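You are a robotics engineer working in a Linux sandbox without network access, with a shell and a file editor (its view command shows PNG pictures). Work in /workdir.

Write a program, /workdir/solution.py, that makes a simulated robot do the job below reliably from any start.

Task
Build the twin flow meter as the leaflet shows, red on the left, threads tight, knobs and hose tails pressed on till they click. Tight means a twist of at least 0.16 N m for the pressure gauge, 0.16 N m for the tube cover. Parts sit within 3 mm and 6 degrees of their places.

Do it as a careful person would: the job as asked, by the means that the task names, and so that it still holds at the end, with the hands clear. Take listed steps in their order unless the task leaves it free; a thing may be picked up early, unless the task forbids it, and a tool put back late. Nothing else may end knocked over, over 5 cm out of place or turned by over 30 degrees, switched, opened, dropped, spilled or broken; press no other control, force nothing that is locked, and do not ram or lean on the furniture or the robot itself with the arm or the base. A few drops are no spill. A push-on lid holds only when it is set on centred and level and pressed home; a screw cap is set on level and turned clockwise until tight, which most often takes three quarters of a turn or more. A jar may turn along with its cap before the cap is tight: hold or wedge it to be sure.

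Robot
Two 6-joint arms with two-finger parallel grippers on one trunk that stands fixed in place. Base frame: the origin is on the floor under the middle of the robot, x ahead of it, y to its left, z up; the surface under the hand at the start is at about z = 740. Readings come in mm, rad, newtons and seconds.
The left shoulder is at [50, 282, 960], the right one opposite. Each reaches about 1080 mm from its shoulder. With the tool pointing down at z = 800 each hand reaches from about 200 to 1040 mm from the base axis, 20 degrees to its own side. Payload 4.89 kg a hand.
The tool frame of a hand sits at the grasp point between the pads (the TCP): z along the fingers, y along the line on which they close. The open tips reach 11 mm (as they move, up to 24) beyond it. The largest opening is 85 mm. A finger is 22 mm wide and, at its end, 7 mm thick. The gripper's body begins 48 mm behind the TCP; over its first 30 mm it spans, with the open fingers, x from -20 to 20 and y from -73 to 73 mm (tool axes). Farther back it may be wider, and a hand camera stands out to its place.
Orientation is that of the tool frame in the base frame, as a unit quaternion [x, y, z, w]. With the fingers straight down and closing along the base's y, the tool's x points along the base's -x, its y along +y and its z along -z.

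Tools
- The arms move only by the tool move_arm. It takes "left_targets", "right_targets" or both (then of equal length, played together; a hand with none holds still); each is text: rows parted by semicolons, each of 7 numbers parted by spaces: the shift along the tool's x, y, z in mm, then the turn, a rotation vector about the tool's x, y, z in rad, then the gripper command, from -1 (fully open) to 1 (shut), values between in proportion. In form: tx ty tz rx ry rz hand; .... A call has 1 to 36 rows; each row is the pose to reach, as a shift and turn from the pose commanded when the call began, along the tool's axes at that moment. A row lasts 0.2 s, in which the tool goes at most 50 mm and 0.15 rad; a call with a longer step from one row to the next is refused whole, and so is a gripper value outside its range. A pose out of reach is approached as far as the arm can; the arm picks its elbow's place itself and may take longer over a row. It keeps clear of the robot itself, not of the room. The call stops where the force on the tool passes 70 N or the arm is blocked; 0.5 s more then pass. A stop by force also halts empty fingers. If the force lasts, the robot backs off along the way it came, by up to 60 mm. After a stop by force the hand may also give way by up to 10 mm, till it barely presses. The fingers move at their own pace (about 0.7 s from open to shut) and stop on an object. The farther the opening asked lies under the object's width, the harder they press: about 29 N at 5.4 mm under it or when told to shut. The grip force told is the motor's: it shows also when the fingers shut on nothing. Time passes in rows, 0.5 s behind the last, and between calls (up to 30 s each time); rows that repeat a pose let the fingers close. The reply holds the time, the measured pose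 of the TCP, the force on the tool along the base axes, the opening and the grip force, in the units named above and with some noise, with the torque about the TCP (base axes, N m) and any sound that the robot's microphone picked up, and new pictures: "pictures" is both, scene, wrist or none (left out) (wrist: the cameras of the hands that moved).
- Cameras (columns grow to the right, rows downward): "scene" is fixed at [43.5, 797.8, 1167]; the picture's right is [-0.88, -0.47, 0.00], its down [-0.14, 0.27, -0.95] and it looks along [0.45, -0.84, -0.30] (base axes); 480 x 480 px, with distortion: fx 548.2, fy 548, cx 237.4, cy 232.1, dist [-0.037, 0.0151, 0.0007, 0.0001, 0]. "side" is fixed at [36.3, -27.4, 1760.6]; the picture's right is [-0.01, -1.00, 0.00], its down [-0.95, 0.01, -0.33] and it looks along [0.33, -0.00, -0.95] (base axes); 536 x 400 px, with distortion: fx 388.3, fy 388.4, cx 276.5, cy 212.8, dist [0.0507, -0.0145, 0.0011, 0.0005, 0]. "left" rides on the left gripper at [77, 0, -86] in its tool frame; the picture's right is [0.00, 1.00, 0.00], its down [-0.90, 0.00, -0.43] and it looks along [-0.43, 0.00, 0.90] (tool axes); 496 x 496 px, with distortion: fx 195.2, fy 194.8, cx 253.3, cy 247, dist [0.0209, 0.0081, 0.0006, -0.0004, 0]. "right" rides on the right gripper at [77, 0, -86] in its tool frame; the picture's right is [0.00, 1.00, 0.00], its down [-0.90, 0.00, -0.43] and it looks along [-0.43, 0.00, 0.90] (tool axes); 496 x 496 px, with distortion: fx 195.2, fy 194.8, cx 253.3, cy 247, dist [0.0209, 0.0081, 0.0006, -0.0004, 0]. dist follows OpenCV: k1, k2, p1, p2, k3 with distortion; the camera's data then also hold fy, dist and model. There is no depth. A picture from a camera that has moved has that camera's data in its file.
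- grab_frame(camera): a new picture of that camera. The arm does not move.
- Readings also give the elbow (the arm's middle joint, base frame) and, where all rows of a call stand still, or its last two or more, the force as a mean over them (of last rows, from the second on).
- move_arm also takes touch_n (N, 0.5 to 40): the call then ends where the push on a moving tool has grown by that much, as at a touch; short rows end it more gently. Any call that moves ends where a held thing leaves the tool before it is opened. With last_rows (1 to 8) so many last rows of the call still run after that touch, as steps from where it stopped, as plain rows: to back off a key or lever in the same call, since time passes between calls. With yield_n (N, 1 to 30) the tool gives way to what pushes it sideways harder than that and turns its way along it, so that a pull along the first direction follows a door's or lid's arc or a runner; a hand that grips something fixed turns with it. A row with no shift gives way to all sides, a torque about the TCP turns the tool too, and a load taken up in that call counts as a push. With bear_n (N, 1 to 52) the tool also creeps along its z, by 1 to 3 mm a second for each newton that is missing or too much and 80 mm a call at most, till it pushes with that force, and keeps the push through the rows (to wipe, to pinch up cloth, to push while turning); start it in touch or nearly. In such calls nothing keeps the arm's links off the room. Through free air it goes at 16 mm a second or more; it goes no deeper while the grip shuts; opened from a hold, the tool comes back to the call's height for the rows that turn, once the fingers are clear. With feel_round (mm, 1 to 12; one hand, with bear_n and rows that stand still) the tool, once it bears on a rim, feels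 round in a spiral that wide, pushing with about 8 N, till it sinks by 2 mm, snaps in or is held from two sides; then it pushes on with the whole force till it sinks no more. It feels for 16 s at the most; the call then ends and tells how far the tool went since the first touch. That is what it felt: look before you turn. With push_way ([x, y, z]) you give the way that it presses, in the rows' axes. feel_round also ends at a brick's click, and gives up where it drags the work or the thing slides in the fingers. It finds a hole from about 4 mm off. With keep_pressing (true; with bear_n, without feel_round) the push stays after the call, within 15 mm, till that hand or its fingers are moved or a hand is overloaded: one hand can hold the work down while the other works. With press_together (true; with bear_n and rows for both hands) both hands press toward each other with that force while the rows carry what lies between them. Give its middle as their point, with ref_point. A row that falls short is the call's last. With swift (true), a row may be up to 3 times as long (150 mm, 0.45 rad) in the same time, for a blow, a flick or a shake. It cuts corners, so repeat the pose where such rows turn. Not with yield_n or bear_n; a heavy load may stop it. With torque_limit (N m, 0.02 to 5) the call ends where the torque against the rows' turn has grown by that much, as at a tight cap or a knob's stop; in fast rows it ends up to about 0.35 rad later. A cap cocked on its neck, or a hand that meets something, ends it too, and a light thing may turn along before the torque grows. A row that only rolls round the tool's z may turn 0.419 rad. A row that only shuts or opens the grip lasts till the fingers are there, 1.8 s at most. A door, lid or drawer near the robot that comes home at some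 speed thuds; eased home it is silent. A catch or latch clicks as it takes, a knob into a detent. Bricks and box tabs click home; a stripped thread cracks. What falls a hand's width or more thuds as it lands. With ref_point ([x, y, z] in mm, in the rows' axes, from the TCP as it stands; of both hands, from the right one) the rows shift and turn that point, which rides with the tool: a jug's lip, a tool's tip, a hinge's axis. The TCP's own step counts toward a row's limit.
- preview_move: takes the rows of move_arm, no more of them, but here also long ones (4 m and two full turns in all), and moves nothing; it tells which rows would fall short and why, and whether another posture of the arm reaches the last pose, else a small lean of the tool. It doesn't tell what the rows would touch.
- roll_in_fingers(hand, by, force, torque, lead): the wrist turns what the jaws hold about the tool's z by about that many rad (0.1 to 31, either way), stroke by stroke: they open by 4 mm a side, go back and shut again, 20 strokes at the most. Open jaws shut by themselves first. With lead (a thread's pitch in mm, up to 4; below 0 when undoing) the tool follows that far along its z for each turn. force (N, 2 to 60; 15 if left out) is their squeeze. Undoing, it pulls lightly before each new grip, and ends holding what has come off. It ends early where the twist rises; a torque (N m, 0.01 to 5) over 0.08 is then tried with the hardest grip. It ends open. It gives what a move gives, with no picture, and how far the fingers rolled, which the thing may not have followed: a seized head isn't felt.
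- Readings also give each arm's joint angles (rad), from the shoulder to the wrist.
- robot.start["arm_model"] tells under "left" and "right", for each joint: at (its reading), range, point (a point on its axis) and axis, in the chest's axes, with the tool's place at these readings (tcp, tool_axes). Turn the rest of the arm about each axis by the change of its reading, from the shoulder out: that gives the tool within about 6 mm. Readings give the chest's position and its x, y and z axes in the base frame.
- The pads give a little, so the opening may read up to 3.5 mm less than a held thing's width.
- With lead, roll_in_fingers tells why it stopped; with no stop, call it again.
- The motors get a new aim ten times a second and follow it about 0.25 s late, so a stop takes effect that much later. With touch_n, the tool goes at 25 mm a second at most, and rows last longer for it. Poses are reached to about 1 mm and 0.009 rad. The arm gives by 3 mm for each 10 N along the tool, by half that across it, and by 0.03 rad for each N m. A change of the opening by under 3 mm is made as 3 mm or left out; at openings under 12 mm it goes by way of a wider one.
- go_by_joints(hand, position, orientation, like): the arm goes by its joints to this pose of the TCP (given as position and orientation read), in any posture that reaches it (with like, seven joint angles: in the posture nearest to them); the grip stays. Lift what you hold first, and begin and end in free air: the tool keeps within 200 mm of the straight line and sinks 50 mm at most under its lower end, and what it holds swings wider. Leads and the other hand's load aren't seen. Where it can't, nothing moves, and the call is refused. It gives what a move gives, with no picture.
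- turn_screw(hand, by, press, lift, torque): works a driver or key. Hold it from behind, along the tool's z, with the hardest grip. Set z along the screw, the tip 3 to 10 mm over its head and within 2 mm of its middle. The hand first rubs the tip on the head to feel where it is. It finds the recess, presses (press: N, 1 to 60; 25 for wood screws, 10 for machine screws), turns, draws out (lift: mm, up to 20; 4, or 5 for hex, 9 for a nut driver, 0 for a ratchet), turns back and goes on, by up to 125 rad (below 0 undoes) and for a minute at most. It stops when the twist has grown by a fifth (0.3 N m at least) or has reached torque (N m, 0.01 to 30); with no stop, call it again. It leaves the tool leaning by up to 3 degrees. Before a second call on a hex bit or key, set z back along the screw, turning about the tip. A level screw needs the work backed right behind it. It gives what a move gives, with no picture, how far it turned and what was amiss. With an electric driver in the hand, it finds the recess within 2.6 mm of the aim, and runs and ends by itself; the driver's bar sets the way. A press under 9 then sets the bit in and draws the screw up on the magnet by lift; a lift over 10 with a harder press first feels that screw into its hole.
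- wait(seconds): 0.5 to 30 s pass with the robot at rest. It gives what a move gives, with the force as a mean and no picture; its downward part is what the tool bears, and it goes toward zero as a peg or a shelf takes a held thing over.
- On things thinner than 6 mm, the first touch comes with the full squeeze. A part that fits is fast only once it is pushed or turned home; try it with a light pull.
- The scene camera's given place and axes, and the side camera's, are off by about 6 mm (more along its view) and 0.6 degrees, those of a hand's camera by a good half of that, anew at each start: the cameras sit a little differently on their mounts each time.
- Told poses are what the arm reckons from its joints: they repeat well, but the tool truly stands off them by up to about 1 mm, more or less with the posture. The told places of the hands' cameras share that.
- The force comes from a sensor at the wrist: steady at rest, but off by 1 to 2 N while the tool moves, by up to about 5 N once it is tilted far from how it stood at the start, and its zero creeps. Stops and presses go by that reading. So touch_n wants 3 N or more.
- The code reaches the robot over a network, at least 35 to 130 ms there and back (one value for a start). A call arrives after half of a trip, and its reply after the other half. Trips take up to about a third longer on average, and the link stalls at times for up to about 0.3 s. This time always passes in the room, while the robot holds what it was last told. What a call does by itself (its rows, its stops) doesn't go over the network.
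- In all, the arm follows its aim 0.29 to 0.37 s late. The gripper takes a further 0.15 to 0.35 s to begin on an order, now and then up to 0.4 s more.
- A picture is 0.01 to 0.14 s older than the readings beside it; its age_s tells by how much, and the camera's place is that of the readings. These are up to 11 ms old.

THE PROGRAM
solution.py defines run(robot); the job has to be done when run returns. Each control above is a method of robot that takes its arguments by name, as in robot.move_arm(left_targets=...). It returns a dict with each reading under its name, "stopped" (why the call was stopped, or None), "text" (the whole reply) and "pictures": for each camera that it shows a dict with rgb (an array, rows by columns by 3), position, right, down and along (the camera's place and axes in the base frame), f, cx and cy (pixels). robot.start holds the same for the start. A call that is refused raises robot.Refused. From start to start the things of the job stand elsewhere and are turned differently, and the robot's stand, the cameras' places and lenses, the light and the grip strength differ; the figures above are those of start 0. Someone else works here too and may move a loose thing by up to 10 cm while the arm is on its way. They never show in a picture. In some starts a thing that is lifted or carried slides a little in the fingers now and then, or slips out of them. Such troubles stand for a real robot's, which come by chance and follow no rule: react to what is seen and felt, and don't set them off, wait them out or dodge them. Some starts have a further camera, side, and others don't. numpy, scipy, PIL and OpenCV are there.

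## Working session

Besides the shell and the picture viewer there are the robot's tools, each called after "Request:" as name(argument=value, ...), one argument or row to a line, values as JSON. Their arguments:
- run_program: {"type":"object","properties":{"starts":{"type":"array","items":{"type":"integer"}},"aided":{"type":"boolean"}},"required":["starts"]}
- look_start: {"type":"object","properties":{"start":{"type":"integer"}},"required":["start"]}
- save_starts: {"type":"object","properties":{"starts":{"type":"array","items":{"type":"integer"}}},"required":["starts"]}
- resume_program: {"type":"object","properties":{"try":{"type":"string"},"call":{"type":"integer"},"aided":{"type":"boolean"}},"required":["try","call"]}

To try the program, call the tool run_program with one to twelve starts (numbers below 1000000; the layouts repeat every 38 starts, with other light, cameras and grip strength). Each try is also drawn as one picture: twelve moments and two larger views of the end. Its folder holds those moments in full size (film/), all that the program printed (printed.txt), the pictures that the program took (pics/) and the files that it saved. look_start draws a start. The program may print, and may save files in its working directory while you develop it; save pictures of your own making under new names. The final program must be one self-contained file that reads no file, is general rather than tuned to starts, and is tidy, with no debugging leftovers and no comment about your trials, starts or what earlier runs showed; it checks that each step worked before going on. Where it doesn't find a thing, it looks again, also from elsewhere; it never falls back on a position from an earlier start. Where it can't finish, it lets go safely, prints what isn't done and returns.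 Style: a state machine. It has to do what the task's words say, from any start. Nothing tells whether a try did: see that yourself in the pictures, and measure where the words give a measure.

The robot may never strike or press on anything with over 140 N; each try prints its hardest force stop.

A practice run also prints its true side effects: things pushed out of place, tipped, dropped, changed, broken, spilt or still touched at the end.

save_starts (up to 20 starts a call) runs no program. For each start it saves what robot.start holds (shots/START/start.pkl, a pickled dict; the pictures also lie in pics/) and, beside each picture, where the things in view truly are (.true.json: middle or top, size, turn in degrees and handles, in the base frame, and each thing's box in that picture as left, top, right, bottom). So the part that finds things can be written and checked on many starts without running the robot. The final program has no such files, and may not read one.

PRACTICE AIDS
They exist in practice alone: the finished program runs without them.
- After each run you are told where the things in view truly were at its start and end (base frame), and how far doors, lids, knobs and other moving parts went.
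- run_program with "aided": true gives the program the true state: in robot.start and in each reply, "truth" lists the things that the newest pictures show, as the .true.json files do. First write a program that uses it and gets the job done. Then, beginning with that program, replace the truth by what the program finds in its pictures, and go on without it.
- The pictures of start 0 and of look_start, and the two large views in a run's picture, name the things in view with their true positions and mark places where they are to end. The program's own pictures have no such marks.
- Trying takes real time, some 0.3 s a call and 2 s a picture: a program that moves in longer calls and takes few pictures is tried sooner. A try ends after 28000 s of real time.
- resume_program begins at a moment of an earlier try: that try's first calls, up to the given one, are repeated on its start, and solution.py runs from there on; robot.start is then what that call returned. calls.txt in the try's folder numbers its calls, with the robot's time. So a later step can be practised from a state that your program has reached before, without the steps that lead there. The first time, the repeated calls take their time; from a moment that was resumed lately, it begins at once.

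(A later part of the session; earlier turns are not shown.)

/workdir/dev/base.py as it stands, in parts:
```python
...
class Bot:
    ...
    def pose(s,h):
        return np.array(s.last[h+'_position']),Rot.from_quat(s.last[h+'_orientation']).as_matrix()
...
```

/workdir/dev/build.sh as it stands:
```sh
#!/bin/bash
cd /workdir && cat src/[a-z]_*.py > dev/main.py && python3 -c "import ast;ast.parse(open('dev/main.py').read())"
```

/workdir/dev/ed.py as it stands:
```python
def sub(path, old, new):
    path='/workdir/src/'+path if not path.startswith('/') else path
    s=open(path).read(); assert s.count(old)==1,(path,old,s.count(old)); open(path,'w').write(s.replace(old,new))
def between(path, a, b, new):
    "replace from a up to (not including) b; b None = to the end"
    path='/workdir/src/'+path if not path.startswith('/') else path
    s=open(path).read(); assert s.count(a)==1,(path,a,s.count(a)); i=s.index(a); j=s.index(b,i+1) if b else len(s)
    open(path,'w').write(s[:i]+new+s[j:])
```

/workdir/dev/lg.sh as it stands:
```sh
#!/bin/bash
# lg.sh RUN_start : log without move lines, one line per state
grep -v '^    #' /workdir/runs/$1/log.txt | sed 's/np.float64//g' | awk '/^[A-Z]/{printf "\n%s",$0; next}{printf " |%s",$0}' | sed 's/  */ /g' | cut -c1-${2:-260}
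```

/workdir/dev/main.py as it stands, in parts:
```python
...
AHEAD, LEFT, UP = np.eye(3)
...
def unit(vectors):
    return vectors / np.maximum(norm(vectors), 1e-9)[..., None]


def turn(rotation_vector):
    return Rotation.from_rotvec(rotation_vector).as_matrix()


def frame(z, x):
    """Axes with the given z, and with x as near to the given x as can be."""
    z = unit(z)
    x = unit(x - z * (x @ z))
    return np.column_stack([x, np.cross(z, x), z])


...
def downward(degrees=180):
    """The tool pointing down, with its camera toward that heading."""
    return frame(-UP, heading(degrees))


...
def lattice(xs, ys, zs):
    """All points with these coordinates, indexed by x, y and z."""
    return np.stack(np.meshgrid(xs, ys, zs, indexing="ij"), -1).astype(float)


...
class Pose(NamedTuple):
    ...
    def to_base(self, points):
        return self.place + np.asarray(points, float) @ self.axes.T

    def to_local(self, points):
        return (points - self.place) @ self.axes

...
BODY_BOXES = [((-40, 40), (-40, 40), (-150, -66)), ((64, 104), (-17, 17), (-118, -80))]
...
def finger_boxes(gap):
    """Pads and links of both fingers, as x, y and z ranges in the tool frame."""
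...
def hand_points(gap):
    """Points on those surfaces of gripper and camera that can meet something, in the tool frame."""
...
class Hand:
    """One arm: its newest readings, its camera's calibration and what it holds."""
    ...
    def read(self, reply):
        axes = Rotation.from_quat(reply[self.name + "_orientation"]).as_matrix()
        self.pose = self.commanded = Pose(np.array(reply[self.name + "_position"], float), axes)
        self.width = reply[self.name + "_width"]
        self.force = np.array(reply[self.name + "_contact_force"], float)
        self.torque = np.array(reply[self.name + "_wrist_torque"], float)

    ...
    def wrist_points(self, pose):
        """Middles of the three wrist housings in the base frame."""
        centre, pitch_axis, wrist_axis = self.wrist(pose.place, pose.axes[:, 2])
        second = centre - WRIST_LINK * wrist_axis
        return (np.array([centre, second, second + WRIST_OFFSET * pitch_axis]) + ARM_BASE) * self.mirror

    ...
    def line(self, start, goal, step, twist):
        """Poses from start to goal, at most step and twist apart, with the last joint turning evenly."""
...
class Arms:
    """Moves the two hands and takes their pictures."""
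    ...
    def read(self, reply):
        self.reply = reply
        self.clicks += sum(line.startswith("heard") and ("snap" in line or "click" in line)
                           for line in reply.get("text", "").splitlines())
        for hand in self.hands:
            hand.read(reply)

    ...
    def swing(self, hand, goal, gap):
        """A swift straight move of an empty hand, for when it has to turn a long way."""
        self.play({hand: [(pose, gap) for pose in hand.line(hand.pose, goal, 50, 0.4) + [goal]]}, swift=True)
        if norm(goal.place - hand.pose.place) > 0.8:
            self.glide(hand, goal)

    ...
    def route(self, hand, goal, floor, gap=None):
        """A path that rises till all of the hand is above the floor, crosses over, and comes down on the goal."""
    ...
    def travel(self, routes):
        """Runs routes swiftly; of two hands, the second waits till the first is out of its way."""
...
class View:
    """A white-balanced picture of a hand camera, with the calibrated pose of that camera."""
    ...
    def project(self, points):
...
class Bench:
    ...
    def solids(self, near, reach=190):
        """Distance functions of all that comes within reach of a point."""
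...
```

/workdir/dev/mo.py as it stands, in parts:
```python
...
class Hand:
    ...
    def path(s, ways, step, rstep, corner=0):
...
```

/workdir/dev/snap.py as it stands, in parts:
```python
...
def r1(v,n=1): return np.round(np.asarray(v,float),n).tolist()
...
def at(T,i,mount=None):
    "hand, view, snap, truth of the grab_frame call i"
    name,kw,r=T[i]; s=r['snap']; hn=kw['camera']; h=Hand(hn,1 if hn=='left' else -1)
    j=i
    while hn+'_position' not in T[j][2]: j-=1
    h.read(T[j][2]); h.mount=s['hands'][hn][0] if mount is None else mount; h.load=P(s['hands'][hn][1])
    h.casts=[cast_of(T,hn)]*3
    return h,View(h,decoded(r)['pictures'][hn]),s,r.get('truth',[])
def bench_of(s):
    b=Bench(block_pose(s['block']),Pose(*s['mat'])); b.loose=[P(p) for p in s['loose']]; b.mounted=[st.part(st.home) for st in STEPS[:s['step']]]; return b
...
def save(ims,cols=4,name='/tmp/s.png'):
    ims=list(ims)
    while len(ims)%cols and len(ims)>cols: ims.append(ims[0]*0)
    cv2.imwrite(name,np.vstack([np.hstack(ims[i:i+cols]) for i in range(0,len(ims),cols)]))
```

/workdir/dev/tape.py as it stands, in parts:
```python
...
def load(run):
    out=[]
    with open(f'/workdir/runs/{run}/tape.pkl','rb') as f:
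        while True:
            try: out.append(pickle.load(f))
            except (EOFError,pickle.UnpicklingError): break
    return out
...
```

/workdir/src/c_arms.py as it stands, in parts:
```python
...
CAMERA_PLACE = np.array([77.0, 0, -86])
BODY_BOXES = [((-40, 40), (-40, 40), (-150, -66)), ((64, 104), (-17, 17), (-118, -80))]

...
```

```bash
cd /workdir; grep -n -A22 'CHOOSE filter' runs/017_start199/log.txt | head -70 | cut -c1-220; for s in 201 204 207 215 222; do echo == $s; bash dev/lg.sh 017_start$s 200 | grep -B3 -A2 TROUBLE | cut -c1-220; done
```

```text
161:CHOOSE filter #155 t196 pic42 right
162-  chose right MOVE c138 tilt40 w11+10 [-31.0, -217.0, -41.0]
163-INSPECT filter #156 t196 pic42 right
164-    #158 199.8 r5 [367.7, -143.9, 900.7] w19.8 F[0.0, 0.0, -1.0] Tz-0.01 
165-    #161 201.2 r3 [508.5, -139.0, 899.8] w19.8 F[-1.0, 0.0, -1.0] Tz-0.01 
166-    #163 203.3 r6 [438.1, -132.9, 804.9] w20.5 F[-1.0, -0.0, -0.0] Tz0.12  stopped in row 6 (right hand): the force on the tool passed its limit at 70 N (the readings are from after the
167-  TROUBLE stopped in row 6 (right hand): the force on the tool passed its limit at 70 N (the readings are from after the stop); the commanded pose is now the measured one
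168-RECOVER filter #163 t203 pic44 right
169-    #164 204.8 r4 [437.2, -106.9, 834.8] w20.5 F[0.0, -0.0, -2.0] Tz-0.02 
170-    #165 206.7 r6 [436.9, -107.2, 900.9] w20.5 F[-0.0, 0.0, -2.0] Tz0.04 
171:CHOOSE filter #165 t207 pic44 right
172-  chose right MOVE c136 tilt40 w11+10 [-31.0, -217.0, -41.0]
173-INSPECT filter #166 t207 pic44 right
174-    #168 209.9 r3 [368.5, -143.1, 900.0] w19.8 F[0.0, 0.0, -0.0] Tz0.00 
175-    #171 211.4 r3 [508.4, -138.7, 899.7] w20.5 F[-1.0, 0.0, -1.0] Tz0.01 
176-    #173 213.4 r6 [438.7, -133.6, 804.2] w19.8 F[-3.0, -0.0, 3.0] Tz0.29  stopped in row 6 (right hand): the force on the tool passed its limit at 70 N (the readings are from after the
177-  TROUBLE stopped in row 6 (right hand): the force on the tool passed its limit at 70 N (the readings are from after the stop); the commanded pose is now the measured one
178-RECOVER filter #173 t213 pic46 right
179-    #174 214.8 r4 [438.0, -107.6, 834.3] w20.5 F[-0.0, 0.0, -3.0] Tz0.03 
180-    #175 216.7 r6 [437.3, -107.9, 901.4] w20.5 F[0.0, 0.0, -2.0] Tz0.03 
181:CHOOSE filter #175 t217 pic46 right
182-  chose right MOVE c136 tilt40 w11+10 [-31.0, -217.0, -41.0]
183-INSPECT filter #176 t217 pic46 right
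184-    #178 219.7 r3 [368.2, -143.9, 898.8] w19.8 F[-0.0, 0.0, -0.0] Tz0.01 
185-    #181 221.4 r3 [508.5, -139.0, 899.0] w20.5 F[-1.0, -0.0, -1.0] Tz0.02 
186-    #183 223.4 r6 [438.0, -132.1, 804.2] w19.8 F[-2.0, -0.0, 1.0] Tz0.24  stopped in row 6 (right hand): the force on the tool passed its limit at 70 N (the readings are from after the
187-  TROUBLE stopped in row 6 (right hand): the force on the tool passed its limit at 70 N (the readings are from after the stop); the commanded pose is now the measured one
188-RECOVER filter #183 t223 pic48 right
189-    #184 224.8 r4 [437.5, -106.9, 834.3] w20.5 F[-1.0, -1.0, -3.0] Tz0.10 
190-    #185 226.7 r6 [437.3, -106.4, 900.8] w20.5 F[0.0, -0.0, -2.0] Tz0.00 
191:CHOOSE filter #185 t227 pic48 right
192-  chose right MOVE c136 tilt40 w11+10 [-31.0, -217.0, -41.0]
193-INSPECT filter #186 t227 pic48 right
194-    #188 229.9 r3 [368.1, -144.0, 900.3] w20.5 F[-0.0, -0.0, -0.0] Tz0.01 
195-    #191 231.4 r3 [508.3, -138.4, 898.8] w19.8 F[-1.0, 0.0, -0.0] Tz0.03 
196-    #193 233.4 r6 [438.5, -132.9, 804.7] w19.8 F[-1.0, -1.0, 1.0] Tz0.12  stopped in row 6 (right hand): the force on the tool passed its limit at 70 N (the readings are from after the
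197-  TROUBLE stopped in row 6 (right hand): the force on the tool passed its limit at 70 N (the readings are from after the stop); the commanded pose is now the measured one
198-RECOVER filter #193 t233 pic50 right
199-    #194 234.9 r4 [437.8, -107.3, 835.0] w20.5 F[-1.0, 0.0, -2.0] Tz0.09 
200-    #195 236.7 r6 [437.6, -107.4, 900.3] w20.5 F[-0.0, 0.0, -3.0] Tz0.08 
201:CHOOSE filter #195 t237 pic50 right
202-  chose right MOVE c136 tilt40 w11+10 [-31.0, -217.0, -41.0]
203-INSPECT filter #196 t237 pic50 right
204-    #198 239.9 r3 [368.6, -143.7, 900.1] w19.8 F[-0.0, 0.0, -0.0] Tz0.01 
205-    #201 241.5 r3 [508.1, -138.8, 899.8] w20.5 F[-1.0, -1.0, -1.0] Tz0.00 
206-    #203 243.6 r6 [438.6, -133.0, 804.9] w19.8 F[-1.0, -1.0, 0.0] Tz0.16  stopped in row 6 (right hand): the force on the tool passed its limit at 70 N (the readings are from after the
207-  TROUBLE stopped in row 6 (right hand): the force on the tool passed its limit at 70 N (the readings are from after the stop); the commanded pose is now the measured one
208-RECOVER filter #203 t244 pic52 right
209-    #204 245.1 r4 [438.0, -107.0, 835.2] w20.5 F[0.0, -0.0, -3.0] Tz0.02 
210-    #205 246.9 r6 [437.4, -107.4, 900.2] w20.5 F[-0.0, -0.0, -3.0] Tz0.02 
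211:CHOOSE filter #205 t247 pic52 right
212-  chose right MOVE c136 tilt40 w11+10 [-31.0, -217.0, -41.0]
213-INSPECT filter #206 t247 pic52 right
214-    #208 250.2 r3 [368.4, -143.3, 900.7] w20.5 F[-0.0, 0.0, -1.0] Tz0.00 
215-    #211 251.6 r3 [508.3, -139.5, 899.4] w19.8 F[-1.0, -1.0, -0.0] Tz0.01 
216-    #213 253.6 r6 [438.2, -133.2, 804.3] w20.5 F[-1.0, -1.0, 1.0] Tz0.08  stopped in row 6 (right hand): the force on the tool passed its limit at 70 N (the readings are from after the
217-  TROUBLE stopped in row 6 (right hand): the force on the tool passed its limit at 70 N (the readings are from after the stop); the commanded pose is now the measured one
218-RECOVER filter #213 t254 pic54 right
219-    #214 255.1 r4 [437.1, -107.3, 834.5] w20.5 F[0.0, 0.0, -2.0] Tz0.01 
220-    #215 257.0 r6 [436.7, -107.4, 901.0] w20.5 F[-1.0, 1.0, -3.0] Tz0.09 
221:CHOOSE filter #215 t257 pic54 right
222-  chose right MOVE c136 tilt40 w11+10 [-31.0, -217.0, -41.0]
223-INSPECT filter #216 t257 pic54 right
224-    #218 260.2 r3 [368.5, -143.5, 900.4] w20.5 F[-0.0, 0.0, -0.0] Tz0.02 
225-    #221 261.6 r3 [508.6, -138.9, 898.9] w19.8 F[-1.0, 0.0, -0.0] Tz0.01 
226-    #223 263.7 r6 [437.8, -133.7, 804.1] w19.8 F[-2.0, 0.0, 2.0] Tz0.26  stopped in row 6 (right hand): the force on the tool passed its limit at 70 N (the readings are from after the
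227-  TROUBLE stopped in row 6 (right hand): the force on the tool passed its limit at 70 N (the readings are from after the stop); the commanded pose is now the measured one
228-RECOVER filter #223 t264 pic56 right
229-    #224 265.1 r4 [436.9, -107.9, 834.7] w20.5 F[-0.0, -0.0, -3.0] Tz0.03 
230-    #225 267.0 r6 [436.6, -107.8, 900.6] w20.5 F[-0.0, -0.0, -2.0] Tz0.06 
== 201
CHOOSE right hose tail #145 t181 pic40 right | chose right PASS_ON c29 tilt0 w17+10 [-30.0, -165.0, -27.0]
INSPECT right hose tail #146 t181 pic40 right | seen q0.51 err[1.2, -1.5, 0.2] lean 90/90 PASS_ON c29 tilt0 w17+10
PICK right hose tail #155 t187 pic43 right
HAND_OVER right hose tail #159 t193 pic43 right | TROUBLE the part slipped out of the fingers
RECOVER right hose tail #160 t194 pic43 right
FIND_BLOCK right hose tail #163 t198 pic43 right
== 204
CHECK right flow tube #342 t439 pic71 left | block [320.2, -0.4, -0.2] q0.70 | seated True err[-0.0, -1.4, 0.2] lean 0/0
CHOOSE left red float #345 t442 pic72 left | chose right SEAT c13 tilt0 w10+10 [72.0, -155.0, -27.0]
INSPECT left red float #347 t445 pic72 right | seen q0.62 err[0.8, 0.5, -0.3] lean 0/0 SEAT c12 tilt0 w10+10
PICK left red float #356 t451 pic75 right | TROUBLE the fingers did not shut on the red float
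RECOVER left red float #360 t457 pic75 right
FIND_BLOCK left red float #362 t461 pic75 right
--
MAP left red float #398 t481 pic99 right | block [321.1, 1.4, 785.7, 0.0] found [('tube cover', [-56.0, -161.0, -16.0], 90, 0.76), ('tube cover', [0.0, 165.0, 16.0], 0, 0.27), ('red float', [72.0, -15
CHOOSE left red float #398 t481 pic99 right | chose right SEAT c16 tilt0 w10+10 [72.0, -155.0, -27.0]
INSPECT left red float #400 t502 pic99 right | seen q0.66 err[0.7, 0.6, -0.3] lean 0/0 SEAT c15 tilt0 w10+10
PICK left red float #409 t508 pic102 right | TROUBLE the fingers did not shut on the red float
RECOVER left red float #413 t515 pic102 right
FIND_BLOCK left red float #415 t519 pic102 right
== 207
RELEASE right hose tail #191 t234 pic47 left
CHECK right hose tail #193 t237 pic47 left | block [470.1, -49.5, 0.3] q0.84 | seated True err[0.3, 0.4, -0.2] lean 0/0
CHOOSE filter #196 t240 pic48 left | chose right SEAT c5 tilt0 w11+10 [-32.0, -153.0, -27.0]
INSPECT filter #198 t243 pic48 right | TROUBLE the filter is not where it was
RECOVER filter #206 t248 pic51 right
FIND_BLOCK filter #208 t252 pic51 right
== 215
CHECK right flow tube #262 t331 pic61 left | block [370.2, 1.0, -0.0] q0.84 | seated True err[0.2, 0.0, 0.1] lean 0/0
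CHOOSE left red float #264 t332 pic62 left | chose right MOVE c111 tilt30 w10+10 [-72.0, -213.0, -41.0]
INSPECT left red float #266 t336 pic62 right | seen q0.89 err[-0.4, 1.6, -0.3] lean 90/90 MOVE c112 tilt30 w10+10
PICK left red float #275 t342 pic65 right | TROUBLE the fingers met something on the way in
RECOVER left red float #277 t346 pic65 right
CHOOSE left red float #279 t350 pic65 right | chose right MOVE c115 tilt30 w10+10 [-72.0, -213.0, -41.0]
INSPECT left red float #280 t350 pic65 right | seen q0.78 err[-0.1, 1.5, -0.3] lean 90/90 MOVE c112 tilt30 w10+10
PICK left red float #289 t358 pic68 right | TROUBLE the fingers met something on the way in
RECOVER left red float #291 t362 pic68 right
CHOOSE left red float #293 t366 pic68 right | chose left MOVE c112 tilt30 w10+10 [-72.0, -213.0, -41.0]
INSPECT left red float #295 t369 pic68 left | seen q0.73 err[0.4, 0.2, -0.3] lean 90/90 MOVE c112 tilt40 w10+10
PICK left red float #304 t375 pic71 left | TROUBLE the fingers met something on the way in
RECOVER left red float #306 t380 pic71 left
CHOOSE left red float #308 t384 pic71 left | chose left MOVE c117 tilt40 w10+10 [-71.0, -215.0, -41.0]
== 222
RELEASE left hose tail #123 t149 pic36 left
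CHECK left hose tail #125 t153 pic36 left | block [418.8, 49.4, 0.3] q0.88 | seated True err[-1.4, -0.7, -0.6] lean 0/0
CHOOSE right hose tail #127 t154 pic37 left | chose left PASS_ON c62 tilt15 w17+10 [39.0, 247.0, -27.0]
INSPECT right hose tail #128 t154 pic37 left | TROUBLE the hose tail is not where it was
RECOVER right hose tail #136 t161 pic40 left
FIND_BLOCK right hose tail #138 t165 pic40 left
```

View /workdir/runs/017_start199/film.png

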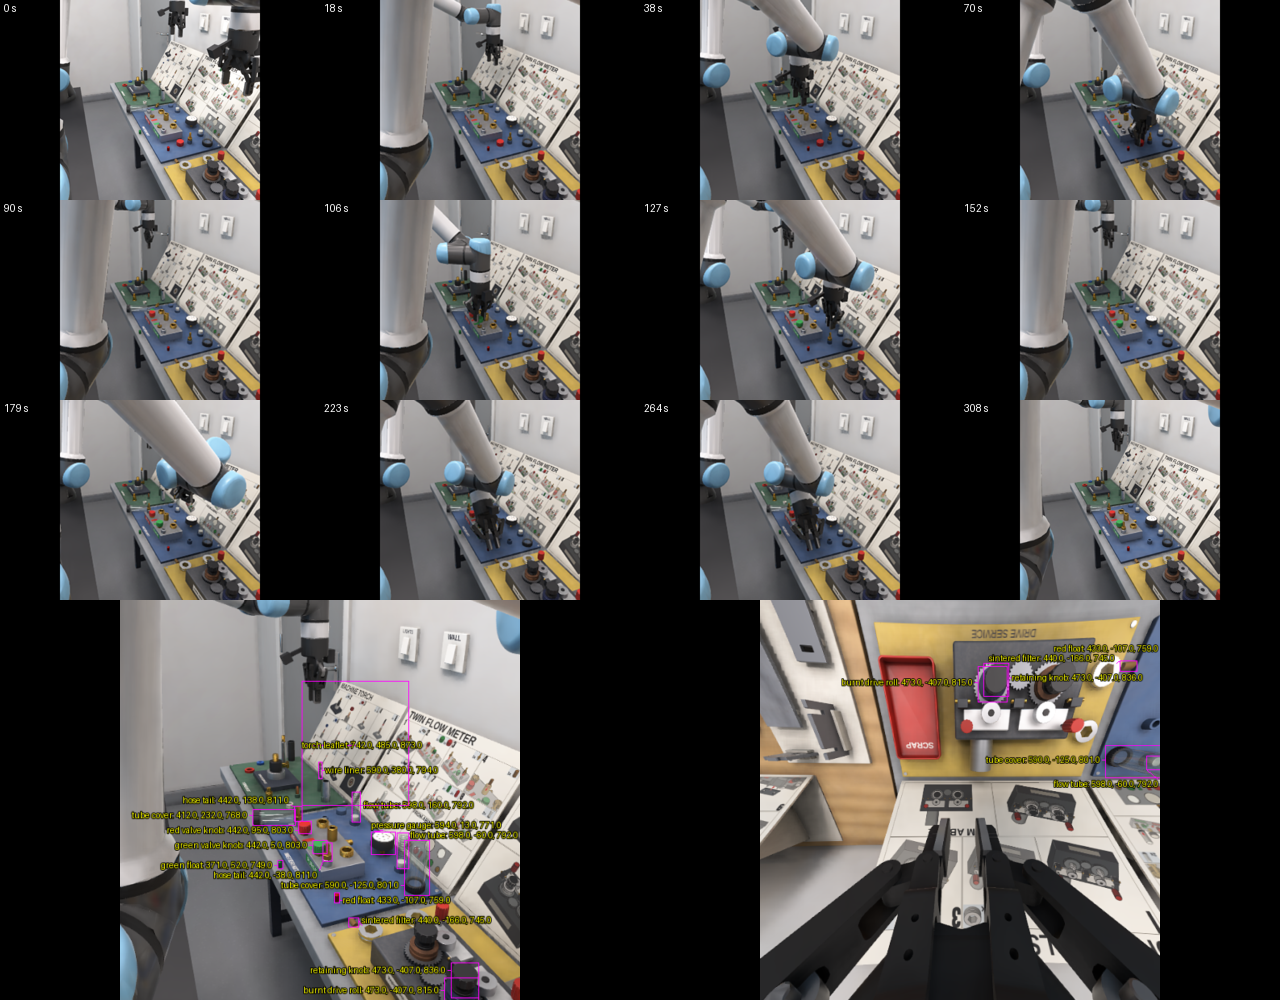

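```bash
cd /workdir && ls runs/017_start199/film; python3 - <<'E'
import sys; sys.path.insert(0,'/workdir/dev')
from snap import *
T=load('017_start199')
print(T[163][1]); print(T[163][2]['text'])
print(T[161][2]['right_position'],T[161][2]['right_orientation'])
h,v,s,tr=at(T,162); b=bench_of(s)
start=h.pose
for row in T[163][1]['right_targets'].split(';'):
    n=np.array(row.split(),float); p=Pose(start.to_base(n[:3]),start.axes@turn(n[3:6])); pts=p.to_base(hand_points(20))
    d=[(so(pts).min(),k) for k,so in enumerate(b.solids(p.place))]
    print(r1(p.place),r1(p.axes[:,2],2),r1(p.axes[:,0],2),sorted(d)[:3],r1(h.wrist_points(p),0))
import glob
fs=sorted(glob.glob('runs/017_start199/film/*'))
cv2.imwrite('/tmp/s.png',np.hstack([cv2.resize(cv2.imread(f),None,fx=1.5,fy=1.5) for f in fs[9:11]]))
E
```

```text
00_0s.png
01_18s.png
02_38s.png
03_70s.png
04_90s.png
05_106s.png
06_127s.png
07_152s.png
08_179s.png
09_223s.png
10_264s.png
11_308s.png
{'right_targets': '-4.1503 35.1765 -2.1049 0.0045 0.3469 0.0255 0.5153;-8.3141 70.3573 -1.0698 -0.0006 0.6939 -0.0022 0.5153;-8.3141 70.3573 -1.0698 -0.0006 0.6939 -0.0022 0.5153;-8.5475 70.4300 53.5928 -0.0006 0.6939 -0.0022 0.5153;-8.7809 70.5027 108.2555 -0.0006 0.6939 -0.0022 0.5153;-8.7809 70.5027 108.2555 -0.0006 0.6939 -0.0022 0.5153', 'swift': True}
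time_s: 203.3
left_position: [603.9, 599.1, 1003.5]
left_orientation: [0.003, 1.0, 0.004, -0.001]
left_contact_force: [-0.9, 0.1, 0.3]
left_wrist_torque: [-0.04, -0.13, 0.0]
left_width: 31.4
left_grip_force: 0.0
left_joint angles: [-0.552, 0.206, 0.0, 1.705, 1.915, 1.578, -0.557]
left_elbow: [137.9, 460.1, 1375.9]
right_position: [438.1, -132.9, 804.9]
right_orientation: [0.68, -0.649, 0.243, 0.24]
right_contact_force: [-1.2, -0.4, -0.1]
right_wrist_torque: [-0.01, -0.08, 0.12]
right_width: 20.5
right_grip_force: 0.1
right_joint angles: [0.637, 0.529, 0.0, 1.89, 1.972, 2.128, -0.85]
right_elbow: [228.0, -287.1, 1327.0]
right joints allow a turn about the tool's z of: [3.84, -2.094]
chest position: [-0.0, -0.1, 959.8]
chest axes: [[1.0, 0.0, 0.0002], [0.0, 1.0, 0.0002], [-0.0002, -0.0002, 1.0]]
stops so far: 1, the hardest at 70 N
stopped in row 6 (right hand): the force on the tool passed its limit at 70 N (the readings are from after the stop); the commanded pose is now the measured one
[508.5, -139.0, 899.8] [0.721, -0.693, 0.002, 0.001]
[473.2, -136.2, 901.8] [0.01, -0.34, -0.94] [0.01, -0.94, 0.34] [(np.float64(80.50256396959952), 10), (np.float64(103.98647931552418), 15), (np.float64(111.7246234818542), 13)] [[470.0, -53.0, 1129.0], [382.0, -99.0, 1145.0], [445.0, -218.0, 1145.0]]
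[437.9, -133.5, 900.7] [0.03, -0.64, -0.77] [0.03, -0.77, 0.64] [(np.float64(93.89916032929759), 14), (np.float64(97.53014269031902), 9), (np.float64(111.41502423470573), 12)] [[431.0, 22.0, 1086.0], [359.0, -32.0, 1129.0], [439.0, -140.0, 1129.0]]
[437.9, -133.5, 900.7] [0.03, -0.64, -0.77] [0.03, -0.77, 0.64] [(np.float64(93.89916032929759), 14), (np.float64(97.53014269031902), 9), (np.float64(111.41502423470573), 12)] [[431.0, 22.0, 1086.0], [359.0, -32.0, 1129.0], [439.0, -140.0, 1129.0]]
[437.9, -133.5, 846.1] [0.03, -0.64, -0.77] [0.03, -0.77, 0.64] [(np.float64(42.37417841419159), 17), (np.float64(60.858591047652475), 15), (np.float64(70.0498550911687), 9)] [[431.0, 22.0, 1031.0], [359.0, -32.0, 1074.0], [439.0, -140.0, 1074.0]]
[437.9, -133.5, 791.4] [0.03, -0.64, -0.77] [0.03, -0.77, 0.64] [(np.float64(15.673204383820234), 1), (np.float64(16.37391488099576), 17), (np.float64(20.441116485250628), 9)] [[431.0, 22.0, 977.0], [359.0, -32.0, 1019.0], [439.0, -140.0, 1019.0]]
[437.9, -133.5, 791.4] [0.03, -0.64, -0.77] [0.03, -0.77, 0.64] [(np.float64(15.673204383820234), 1), (np.float64(16.37391488099576), 17), (np.float64(20.441116485250628), 9)] [[431.0, 22.0, 977.0], [359.0, -32.0, 1019.0], [439.0, -140.0, 1019.0]]
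```

View /tmp/s.png

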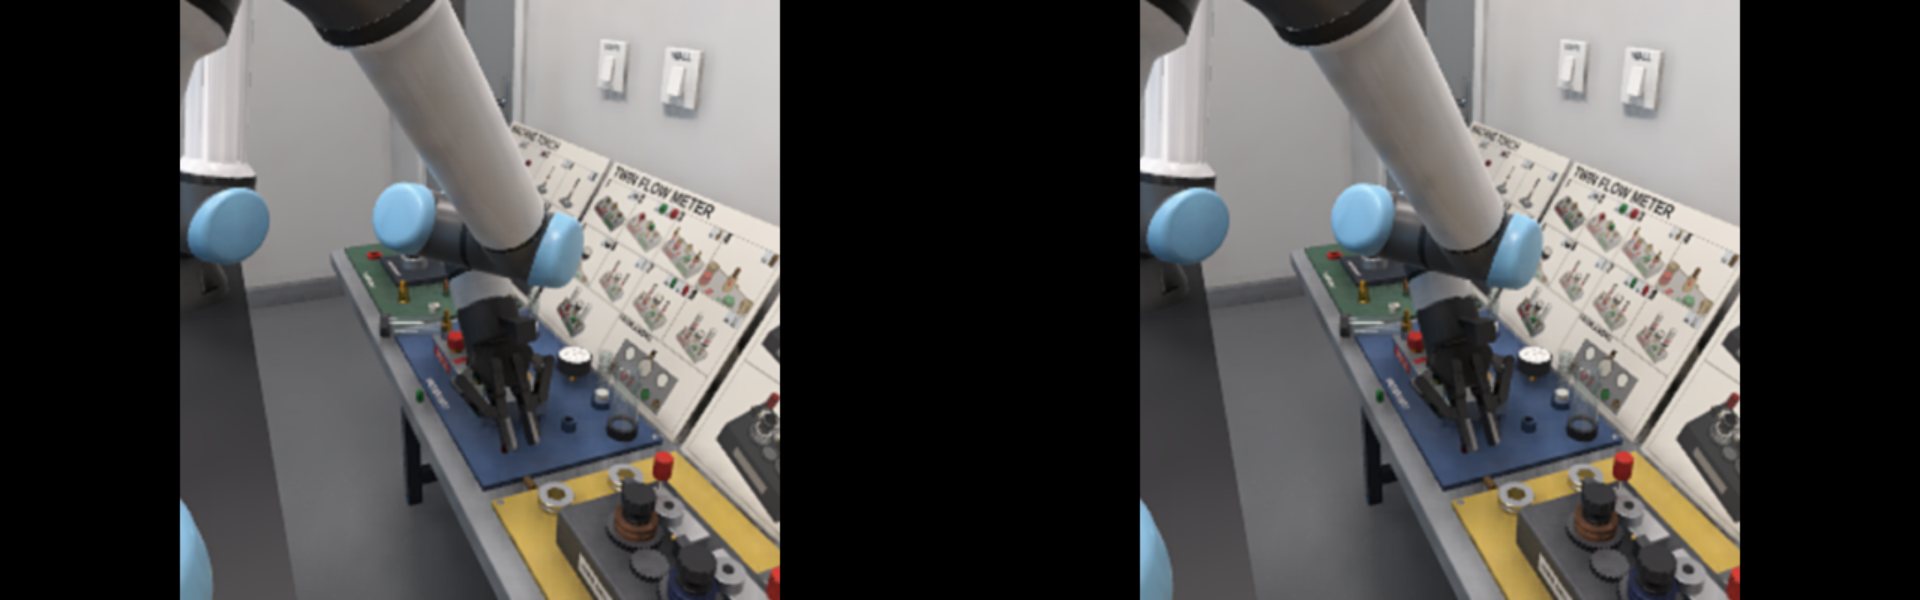

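```bash
cd /workdir && python3 - <<'E'
import sys; sys.path.insert(0,'/workdir/dev')
from snap import *
T=load('017_start199')
for i in (163,173,183,193):
    h=Hand('right',-1); h.read(T[i][2]); print(r1(h.pose.to_local(np.array([442,-41.8,834.]))))
print(len(hand_points(20)))
E
grep -A7 '^PICK left red float' runs/017_start204/log.txt | cut -c1-170; grep -A4 '^PICK left red float' runs/017_start215/log.txt | cut -c1-170; bash dev/lg.sh 017_start215 | grep 'red float' | tail -12 | cut -c1-200;  bash dev/lg.sh 017_start207 900 | grep -A12 'CHOOSE filter #196' | cut -c1-600; bash dev/lg.sh 017_start222 900 | grep -A12 'CHOOSE right hose tail #127' | cut -c1-600
```

```text
[-50.9, -7.5, -80.7]
[-51.3, -6.8, -81.5]
[-50.3, -7.6, -80.5]
[-50.8, -7.6, -80.8]
423
PICK left red float #356 t451 pic75 right
    #357 452.4 r1 [392.7, -154.6, 813.9] w20.4 F[-0.0, -0.0, -0.0] Tz-0.01 
    #358 454.5 r7 [393.4, -154.3, 783.2] w20.4 F[0.0, 0.0, -0.0] Tz0.00 {'touch_n': 4.0}
    #359 456.0 r1 [392.7, -155.0, 783.2] w14.0 F[-1.0, -2.0, -0.0] Tz0.03 
    #360 457.3 r1 [393.4, -153.5, 783.1] w20.8 F[0.0, -0.0, 0.0] Tz0.00 
  TROUBLE the fingers did not shut on the red float
RECOVER left red float #360 t457 pic75 right
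    #361 458.8 r4 [393.3, -153.5, 823.2] w20.8 F[0.0, -0.0, -1.0] Tz-0.01 
--
PICK left red float #409 t508 pic102 right
    #410 509.5 r1 [392.8, -154.7, 813.7] w20.0 F[0.0, 0.0, -0.0] Tz0.01 
    #411 511.6 r7 [393.0, -154.3, 783.8] w20.0 F[-0.0, 1.0, 0.0] Tz0.00 {'touch_n': 4.0}
    #412 513.1 r1 [392.6, -155.1, 783.9] w14.0 F[-2.0, -2.0, 0.0] Tz0.03 
    #413 515.2 r1 [392.6, -155.2, 783.9] w20.8 F[-0.0, 1.0, 0.0] Tz0.01 
  TROUBLE the fingers did not shut on the red float
RECOVER left red float #413 t515 pic102 right
    #414 516.8 r4 [392.9, -154.0, 822.9] w20.8 F[0.0, -0.0, -0.0] Tz-0.03 
--
PICK left red float #453 t546 pic123 right
    #454 547.0 r1 [396.4, -155.6, 814.0] w20.4 F[0.0, -0.0, 0.0] Tz0.01 
    #455 549.1 r7 [396.1, -156.6, 783.3] w20.4 F[0.0, -0.0, 0.0] Tz0.01 {'touch_n': 4.0}
    #456 550.5 r1 [396.2, -156.6, 783.3] w10.4 F[0.0, -0.0, 0.0] Tz0.01 
    #457 551.8 r3 [395.9, -156.9, 813.3] w10.4 F[-1.0, 0.0, 0.0] Tz-0.02 
SEAT left red float #457 t552 pic123 right
    #459 555.2 r13 [350.5, 67.7, 913.6] w10.4 F[0.0, -0.0, 0.0] Tz-0.01 
  block [321.3, 0.9, 0.2] q0.88
PICK left red float #275 t342 pic65 right
    #276 343.8 r1 [296.1, -191.9, 796.7] w20.5 F[-0.0, 0.0, 1.0] Tz0.07 
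    #277 345.9 r7 [297.4, -203.8, 776.1] w20.5 F[-1.0, 0.0, 2.0] Tz0.09 {'touch_n': 4.0} stopped in row 7 (right hand): touch
  TROUBLE the fingers met something on the way in
RECOVER left red float #277 t346 pic65 right
--
PICK left red float #289 t358 pic68 right
    #290 359.4 r1 [296.8, -191.2, 796.6] w20.5 F[-0.0, 0.0, 1.0] Tz0.07 
    #291 361.5 r7 [297.3, -204.9, 775.1] w20.5 F[-2.0, 0.0, 1.0] Tz0.14 {'touch_n': 4.0} stopped in row 7 (right hand): touch
  TROUBLE the fingers met something on the way in
RECOVER left red float #291 t362 pic68 right
--
PICK left red float #304 t375 pic71 left
    #305 377.5 l2 [295.2, -183.9, 792.5] w20.5 F[0.0, -0.0, 1.0] Tz-0.04 
    #306 379.7 l7 [297.1, -200.9, 774.1] w20.5 F[0.0, -0.0, 2.0] Tz-0.07 {'touch_n': 4.0} stopped in row 7 (left hand): touch
  TROUBLE the fingers met something on the way in
RECOVER left red float #306 t380 pic71 left
--
PICK left red float #318 t392 pic74 left
    #319 394.1 l2 [296.5, -193.4, 797.3] w20.5 F[0.0, -0.0, 0.0] Tz-0.05 
    #320 396.2 l7 [298.1, -208.9, 769.2] w20.5 F[0.0, -1.0, 1.0] Tz0.00 {'touch_n': 4.0}
    #321 397.6 l1 [298.2, -208.9, 769.2] w10.0 F[0.0, -0.0, 1.0] Tz-0.03 
    #322 398.9 l3 [298.1, -208.5, 799.1] w10.0 F[-0.0, -0.0, 0.0] Tz-0.03 
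--
PICK left red float #337 t415 pic77 left
    #338 416.3 l1 [329.8, 143.7, 806.4] w22.0 F[0.0, -0.0, 0.0] Tz0.00 
    #339 418.5 l7 [330.1, 143.8, 775.9] w22.0 F[-0.0, -0.0, -0.0] Tz0.01 {'touch_n': 4.0}
    #340 419.8 l1 [330.0, 143.8, 776.0] w10.0 F[0.0, 0.0, -0.0] Tz0.01 
    #341 421.2 l3 [330.2, 143.6, 805.9] w10.0 F[-0.0, 0.0, -0.0] Tz-0.01 
RECOVER left red float #306 t380 pic71 left
CHOOSE left red float #308 t384 pic71 left | chose left MOVE c117 tilt40 w10+10 [-71.0, -215.0, -41.0]
INSPECT left red float #309 t384 pic71 left | seen q0.79 err[0.5, 0.6, -0.3] lean 90/90 MOVE c115 tilt30 w10+10
PICK left red float #318 t392 pic74 left
SET_DOWN left red float #322 t399 pic74 left
CHOOSE left red float #327 t409 pic74 left | chose left PASS_ON c31 tilt0 w10+10 [-40.0, 155.0, -31.0]
INSPECT left red float #328 t409 pic74 left | seen q0.92 err[-0.1, 1.3, -0.3] lean 90/90 PASS_ON c30 tilt0 w10+10
PICK left red float #337 t415 pic77 left
HAND_OVER left red float #341 t421 pic77 left
SEAT left red float #348 t434 pic77 right | block [369.6, 2.0, 0.5] q0.81 | load err[-0.3, -0.8, 0.8] lean 0/179
RELEASE left red float #354 t442 pic78 right
CHECK left red float #356 t445 pic78 right | block [369.7, 1.8, 0.3] q0.81 | seated True err[-0.5, 1.9, -0.4] lean 0/180
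CHOOSE filter #196 t240 pic48 left | chose right SEAT c5 tilt0 w11+10 [-32.0, -153.0, -27.0]
INSPECT filter #198 t243 pic48 right | TROUBLE the filter is not where it was
RECOVER filter #206 t248 pic51 right
FIND_BLOCK filter #208 t252 pic51 right
SURVEY filter #211 t254 pic53 right
MAP filter #247 t272 pic77 right | block [470.3, -51.0, 785.8, -0.2] found [('gauge', [118.0, -41.0, -15.0], 0, 0.77), ('tube cover', [59.0, 217.0, -17.0], 92, 0.59), ('tube cover', [-50.0, 165.0, 16.0], 0, 0.37), ('flow tube', [128.0, -109.0, 7.0], 0, 0.71), ('flow tube', [128.0, 111.0, 7.0], 0, 0.67), ('filter', [25.0, -148.0, -27.0], 0, 0.68), ('red float', [41.0, -166.0, -27.0], 0, 0.66), ('green float', [145.0, 232.0, -27.0], 0, 0.91)]
CHOOSE filter #247 t272 pic77 right | chose right SEAT c10 tilt0 w11+10 [25.0, -148.0, -27.0]
INSPECT filter #249 t286 pic77 right | seen q0.63 err[0.4, -0.9, -0.2] lean 0/0 SEAT c9 tilt0 w11+10
PICK filter #258 t291 pic80 right
SEAT filter #262 t297 pic80 right | block [469.7, -50.4, -0.0] q0.88 | load err[1.0, -0.2, 0.1] lean 0/0
RELEASE filter #267 t303 pic81 right
CHECK filter #269 t305 pic81 right | block [469.4, -50.6, -0.1] q0.84 | seated True err[-0.6, -0.6, -0.2] lean 0/0
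CHOOSE gauge #271 t307 pic82 right | chose right SEAT c5 tilt0 w50+10 [118.0, -41.0, -15.0]
CHOOSE right hose tail #127 t154 pic37 left | chose left PASS_ON c62 tilt15 w17+10 [39.0, 247.0, -27.0]
INSPECT right hose tail #128 t154 pic37 left | TROUBLE the hose tail is not where it was
RECOVER right hose tail #136 t161 pic40 left
FIND_BLOCK right hose tail #138 t165 pic40 left
SURVEY right hose tail #141 t167 pic42 left
MAP right hose tail #177 t186 pic66 left | block [419.1, 49.5, 785.4, 0.4] found [('gauge', [125.0, 29.0, -15.0], 0, 0.75), ('tube cover', [130.0, -214.0, -16.0], 92, 0.7), ('tube cover', [-87.0, 218.0, -26.0], 90, 0.59), ('flow tube', [128.0, -110.0, 7.0], 0, 0.69), ('flow tube', [128.0, 110.0, 7.0], 0, 0.65), ('hose tail', [62.0, 266.0, -27.0], 90, 0.8), ('filter', [-97.0, -175.0, -41.0], 90, 0.97), ('red float', [34.0, -192.0, -27.0], 0, 0.71), ('green float', [-99.0, 109.0, -41.0], 90, 0.95)]
CHOOSE right hose tail #177 t186 pic66 left | chose left MOVE c70 tilt15 w17+10 [62.0, 266.0, -27.0]
INSPECT right hose tail #179 t199 pic66 left | seen q0.78 err[-0.7, -0.9, 0.1] lean 90/90 MOVE c72 tilt15 w17+10
PICK right hose tail #188 t205 pic69 left
SET_DOWN right hose tail #192 t212 pic69 left
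CHOOSE right hose tail #197 t222 pic69 left | chose right PASS_ON c26 tilt0 w17+10 [-20.0, -155.0, -27.0]
INSPECT right hose tail #199 t225 pic69 right | seen q0.70 err[0.4, -0.7, 0.1] lean 90/90 PASS_ON c25 tilt0 w17+10
PICK right hose tail #208 t231 pic72 right
```

```bash
cd /workdir && cat > /tmp/x_look.py <<'E'

def run(robot):
    import pickle
    arms=Arms(robot); L,R=arms.left,arms.right; out=[]
    arms.travel({R:arms.route(R,Pose(np.array([450.,-110,1030]),downward(180)),900,20)})
    goal=Pose(np.array([450.,90,1010]),frame(unit(np.array([0,-1.,0.05])),UP))
    arms.travel({L:arms.route(L,goal,900)})
    for deg in (180,135,90,225,270):
        arms.swing(R,Pose(np.array([450.,-110,1030]),downward(deg)),20)
        r=robot.grab_frame(camera='left'); out.append((r['pictures']['left'],tuple(R.pose),R.width))
    pickle.dump(out,open('out.pkl','wb'))
E
cat dev/main.py /tmp/x_look.py > solution.py; cp /tmp/x_look.py dev/x_look.py
```

```text
(no output)
```

Request:
run_program(
  starts=[7],
  aided=true,
)

```text
start 7: the program ran to its end; ended at 14 s after 12 calls; force stops 0; side effects: none; picture: runs/018_start7/film.png
truly, at the start (base frame, mm): sintered filter middle [344.0, 146.0, 759.0], turned 41.0 degrees; flow tube middle [448.0, 110.0, 792.0], turned -90.0 degrees; red float middle [247.0, 11.0, 759.0], turned -143.0 degrees; flow tube middle [448.0, -110.0, 792.0], turned -90.0 degrees; green float middle [468.0, -47.0, 759.0], turned -94.0 degrees; pressure gauge middle [445.0, 0.0, 775.0], turned -90.0 degrees; tube cover middle [440.0, 175.0, 801.0], turned -90.0 degrees; red valve knob middle [219.0, -139.0, 749.0], turned 23.0 degrees; hose tail middle [380.0, 143.0, 775.0], turned -90.0 degrees; tube cover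 middle [440.0, -175.0, 801.0], turned -90.0 degrees; green valve knob middle [253.0, 235.0, 759.0], turned -98.0 degrees; hose tail middle [353.0, -153.0, 758.0], turned 159.0 degrees; light wall switch middle [686.0, 120.0, 1148.0], turned to 8.0 degrees (shut -8.0, open 8.0); room light switch middle [686.0, 320.0, 1148.0], turned to 8.0 degrees (shut -8.0, open 8.0); push-on nozzle middle [430.0, 260.0, 780.0], turned -90.0 degrees; flow meter leaflet middle [592.0, 0.0, 873.0], turned -90.0 degrees
truly, at the end (base frame, mm): sintered filter middle [344.0, 146.0, 759.0], turned 41.0 degrees; flow tube middle [448.0, 110.0, 792.0], turned -90.0 degrees; red float middle [247.0, 11.0, 759.0], turned -143.0 degrees; flow tube middle [448.0, -110.0, 792.0], turned -90.0 degrees; green float middle [468.0, -47.0, 759.0], turned -94.0 degrees; pressure gauge middle [445.0, 0.0, 775.0], turned -90.0 degrees; tube cover middle [440.0, 175.0, 801.0], turned -90.0 degrees; red valve knob middle [219.0, -139.0, 749.0], turned 23.0 degrees; hose tail middle [380.0, 143.0, 775.0], turned -90.0 degrees; tube cover middle [440.0, -175.0, 801.0], turned -90.0 degrees; green valve knob middle [253.0, 235.0, 759.0], turned -98.0 degrees; hose tail middle [353.0, -153.0, 758.0], turned 159.0 degrees; flow meter leaflet middle [592.0, 0.0, 873.0], turned -90.0 degrees; push-on nozzle middle [430.0, 260.0, 780.0], turned -90.0 degrees; flow meter block middle [330.0, 0.0, 783.0], turned -90.0 degrees; new drive roll middle [390.0, -261.0, 757.0], turned -56.0 degrees
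truly, parts that move: light wall switch turns from -8 (shut) to 8 (open) degrees: 8 at the start, 8 to 8 on the way, 8 at the end; room light switch turns from -8 (shut) to 8 (open) degrees: 8 at the start, 8 to 8 on the way, 8 at the end
```

```bash
cd /workdir && cat > /tmp/t3.py <<'E'
import sys; sys.path.insert(0,'/workdir/dev')
from snap import *
out=pickle.load(open('/workdir/runs/018_start7/out.pkl','rb')); ims=[]
for pic,pose,w in out[:3]:
    h=Hand('left',1); h.width=85; h.pose=Pose(np.array([0,0,5000.]),np.eye(3)); v=View(h,pic); pose=Pose(*pose)
    im=cv2.resize(np.uint8(255*(pic['rgb'][:376,100:400,::-1]/255)**0.6),None,fx=2,fy=2,interpolation=cv2.INTER_CUBIC)
    for box in finger_boxes(w)+BODY_BOXES:
        c=lattice(*box).reshape(-1,3); px=(v.project(pose.to_base(c))-[100,0])*2
        for i,j in itertools.combinations(range(8),2):
            if (c[i]!=c[j]).sum()==1: cv2.line(im,tuple(px[i].astype(int)),tuple(px[j].astype(int)),(255,0,255) if box in BODY_BOXES else (0,255,255),1)
    ims.append(im)
save(ims,3)
E
python3 /tmp/t3.py
```

```text
(no output)
```

View /tmp/s.png

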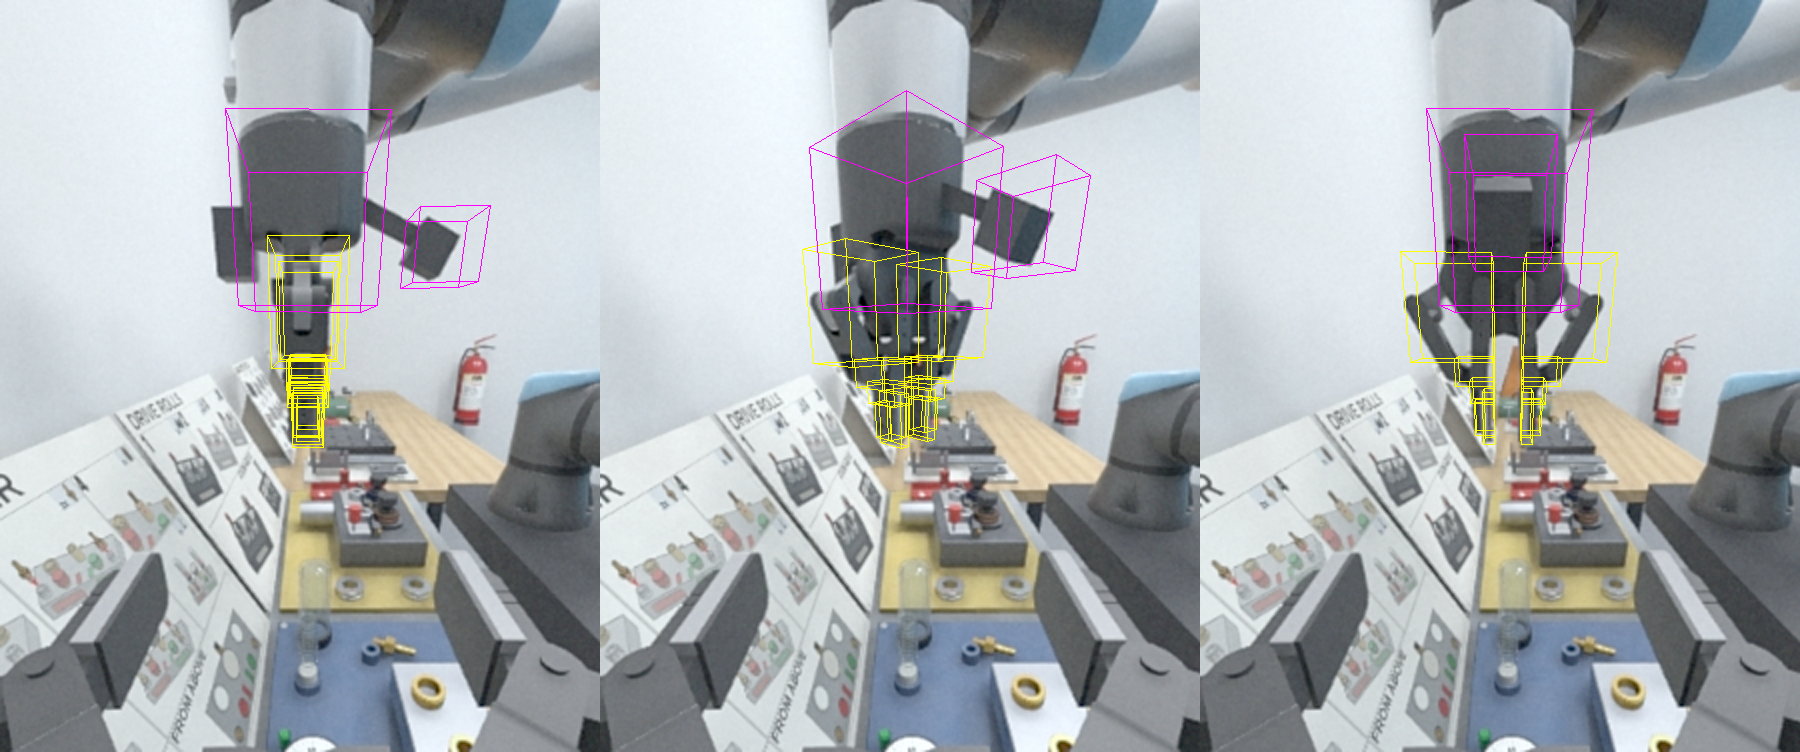

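```bash
cd /workdir && python3 - <<'E'
import sys; sys.path.insert(0,'dev')
from ed import *
sub('c_arms.py','BODY_BOXES = [((-40, 40), (-40, 40), (-150, -66)), ((64, 104), (-17, 17), (-118, -80))]',
'''BODY_BOXES = [((-40, 40), (-40, 40), (-200, -90)),     # the gripper's body and the wrist
              ((38, 95), (-17, 17), (-122, -78)),      # the camera on its arm
              ((-56, -20), (-19, 19), (-122, -77))]    # the box opposite to it''')
E
bash dev/build.sh; sed -i 's/out\[:3\]/[out[0],out[3],out[4]]/' /tmp/t3.py; python3 /tmp/t3.py
```

```text
(no output)
```

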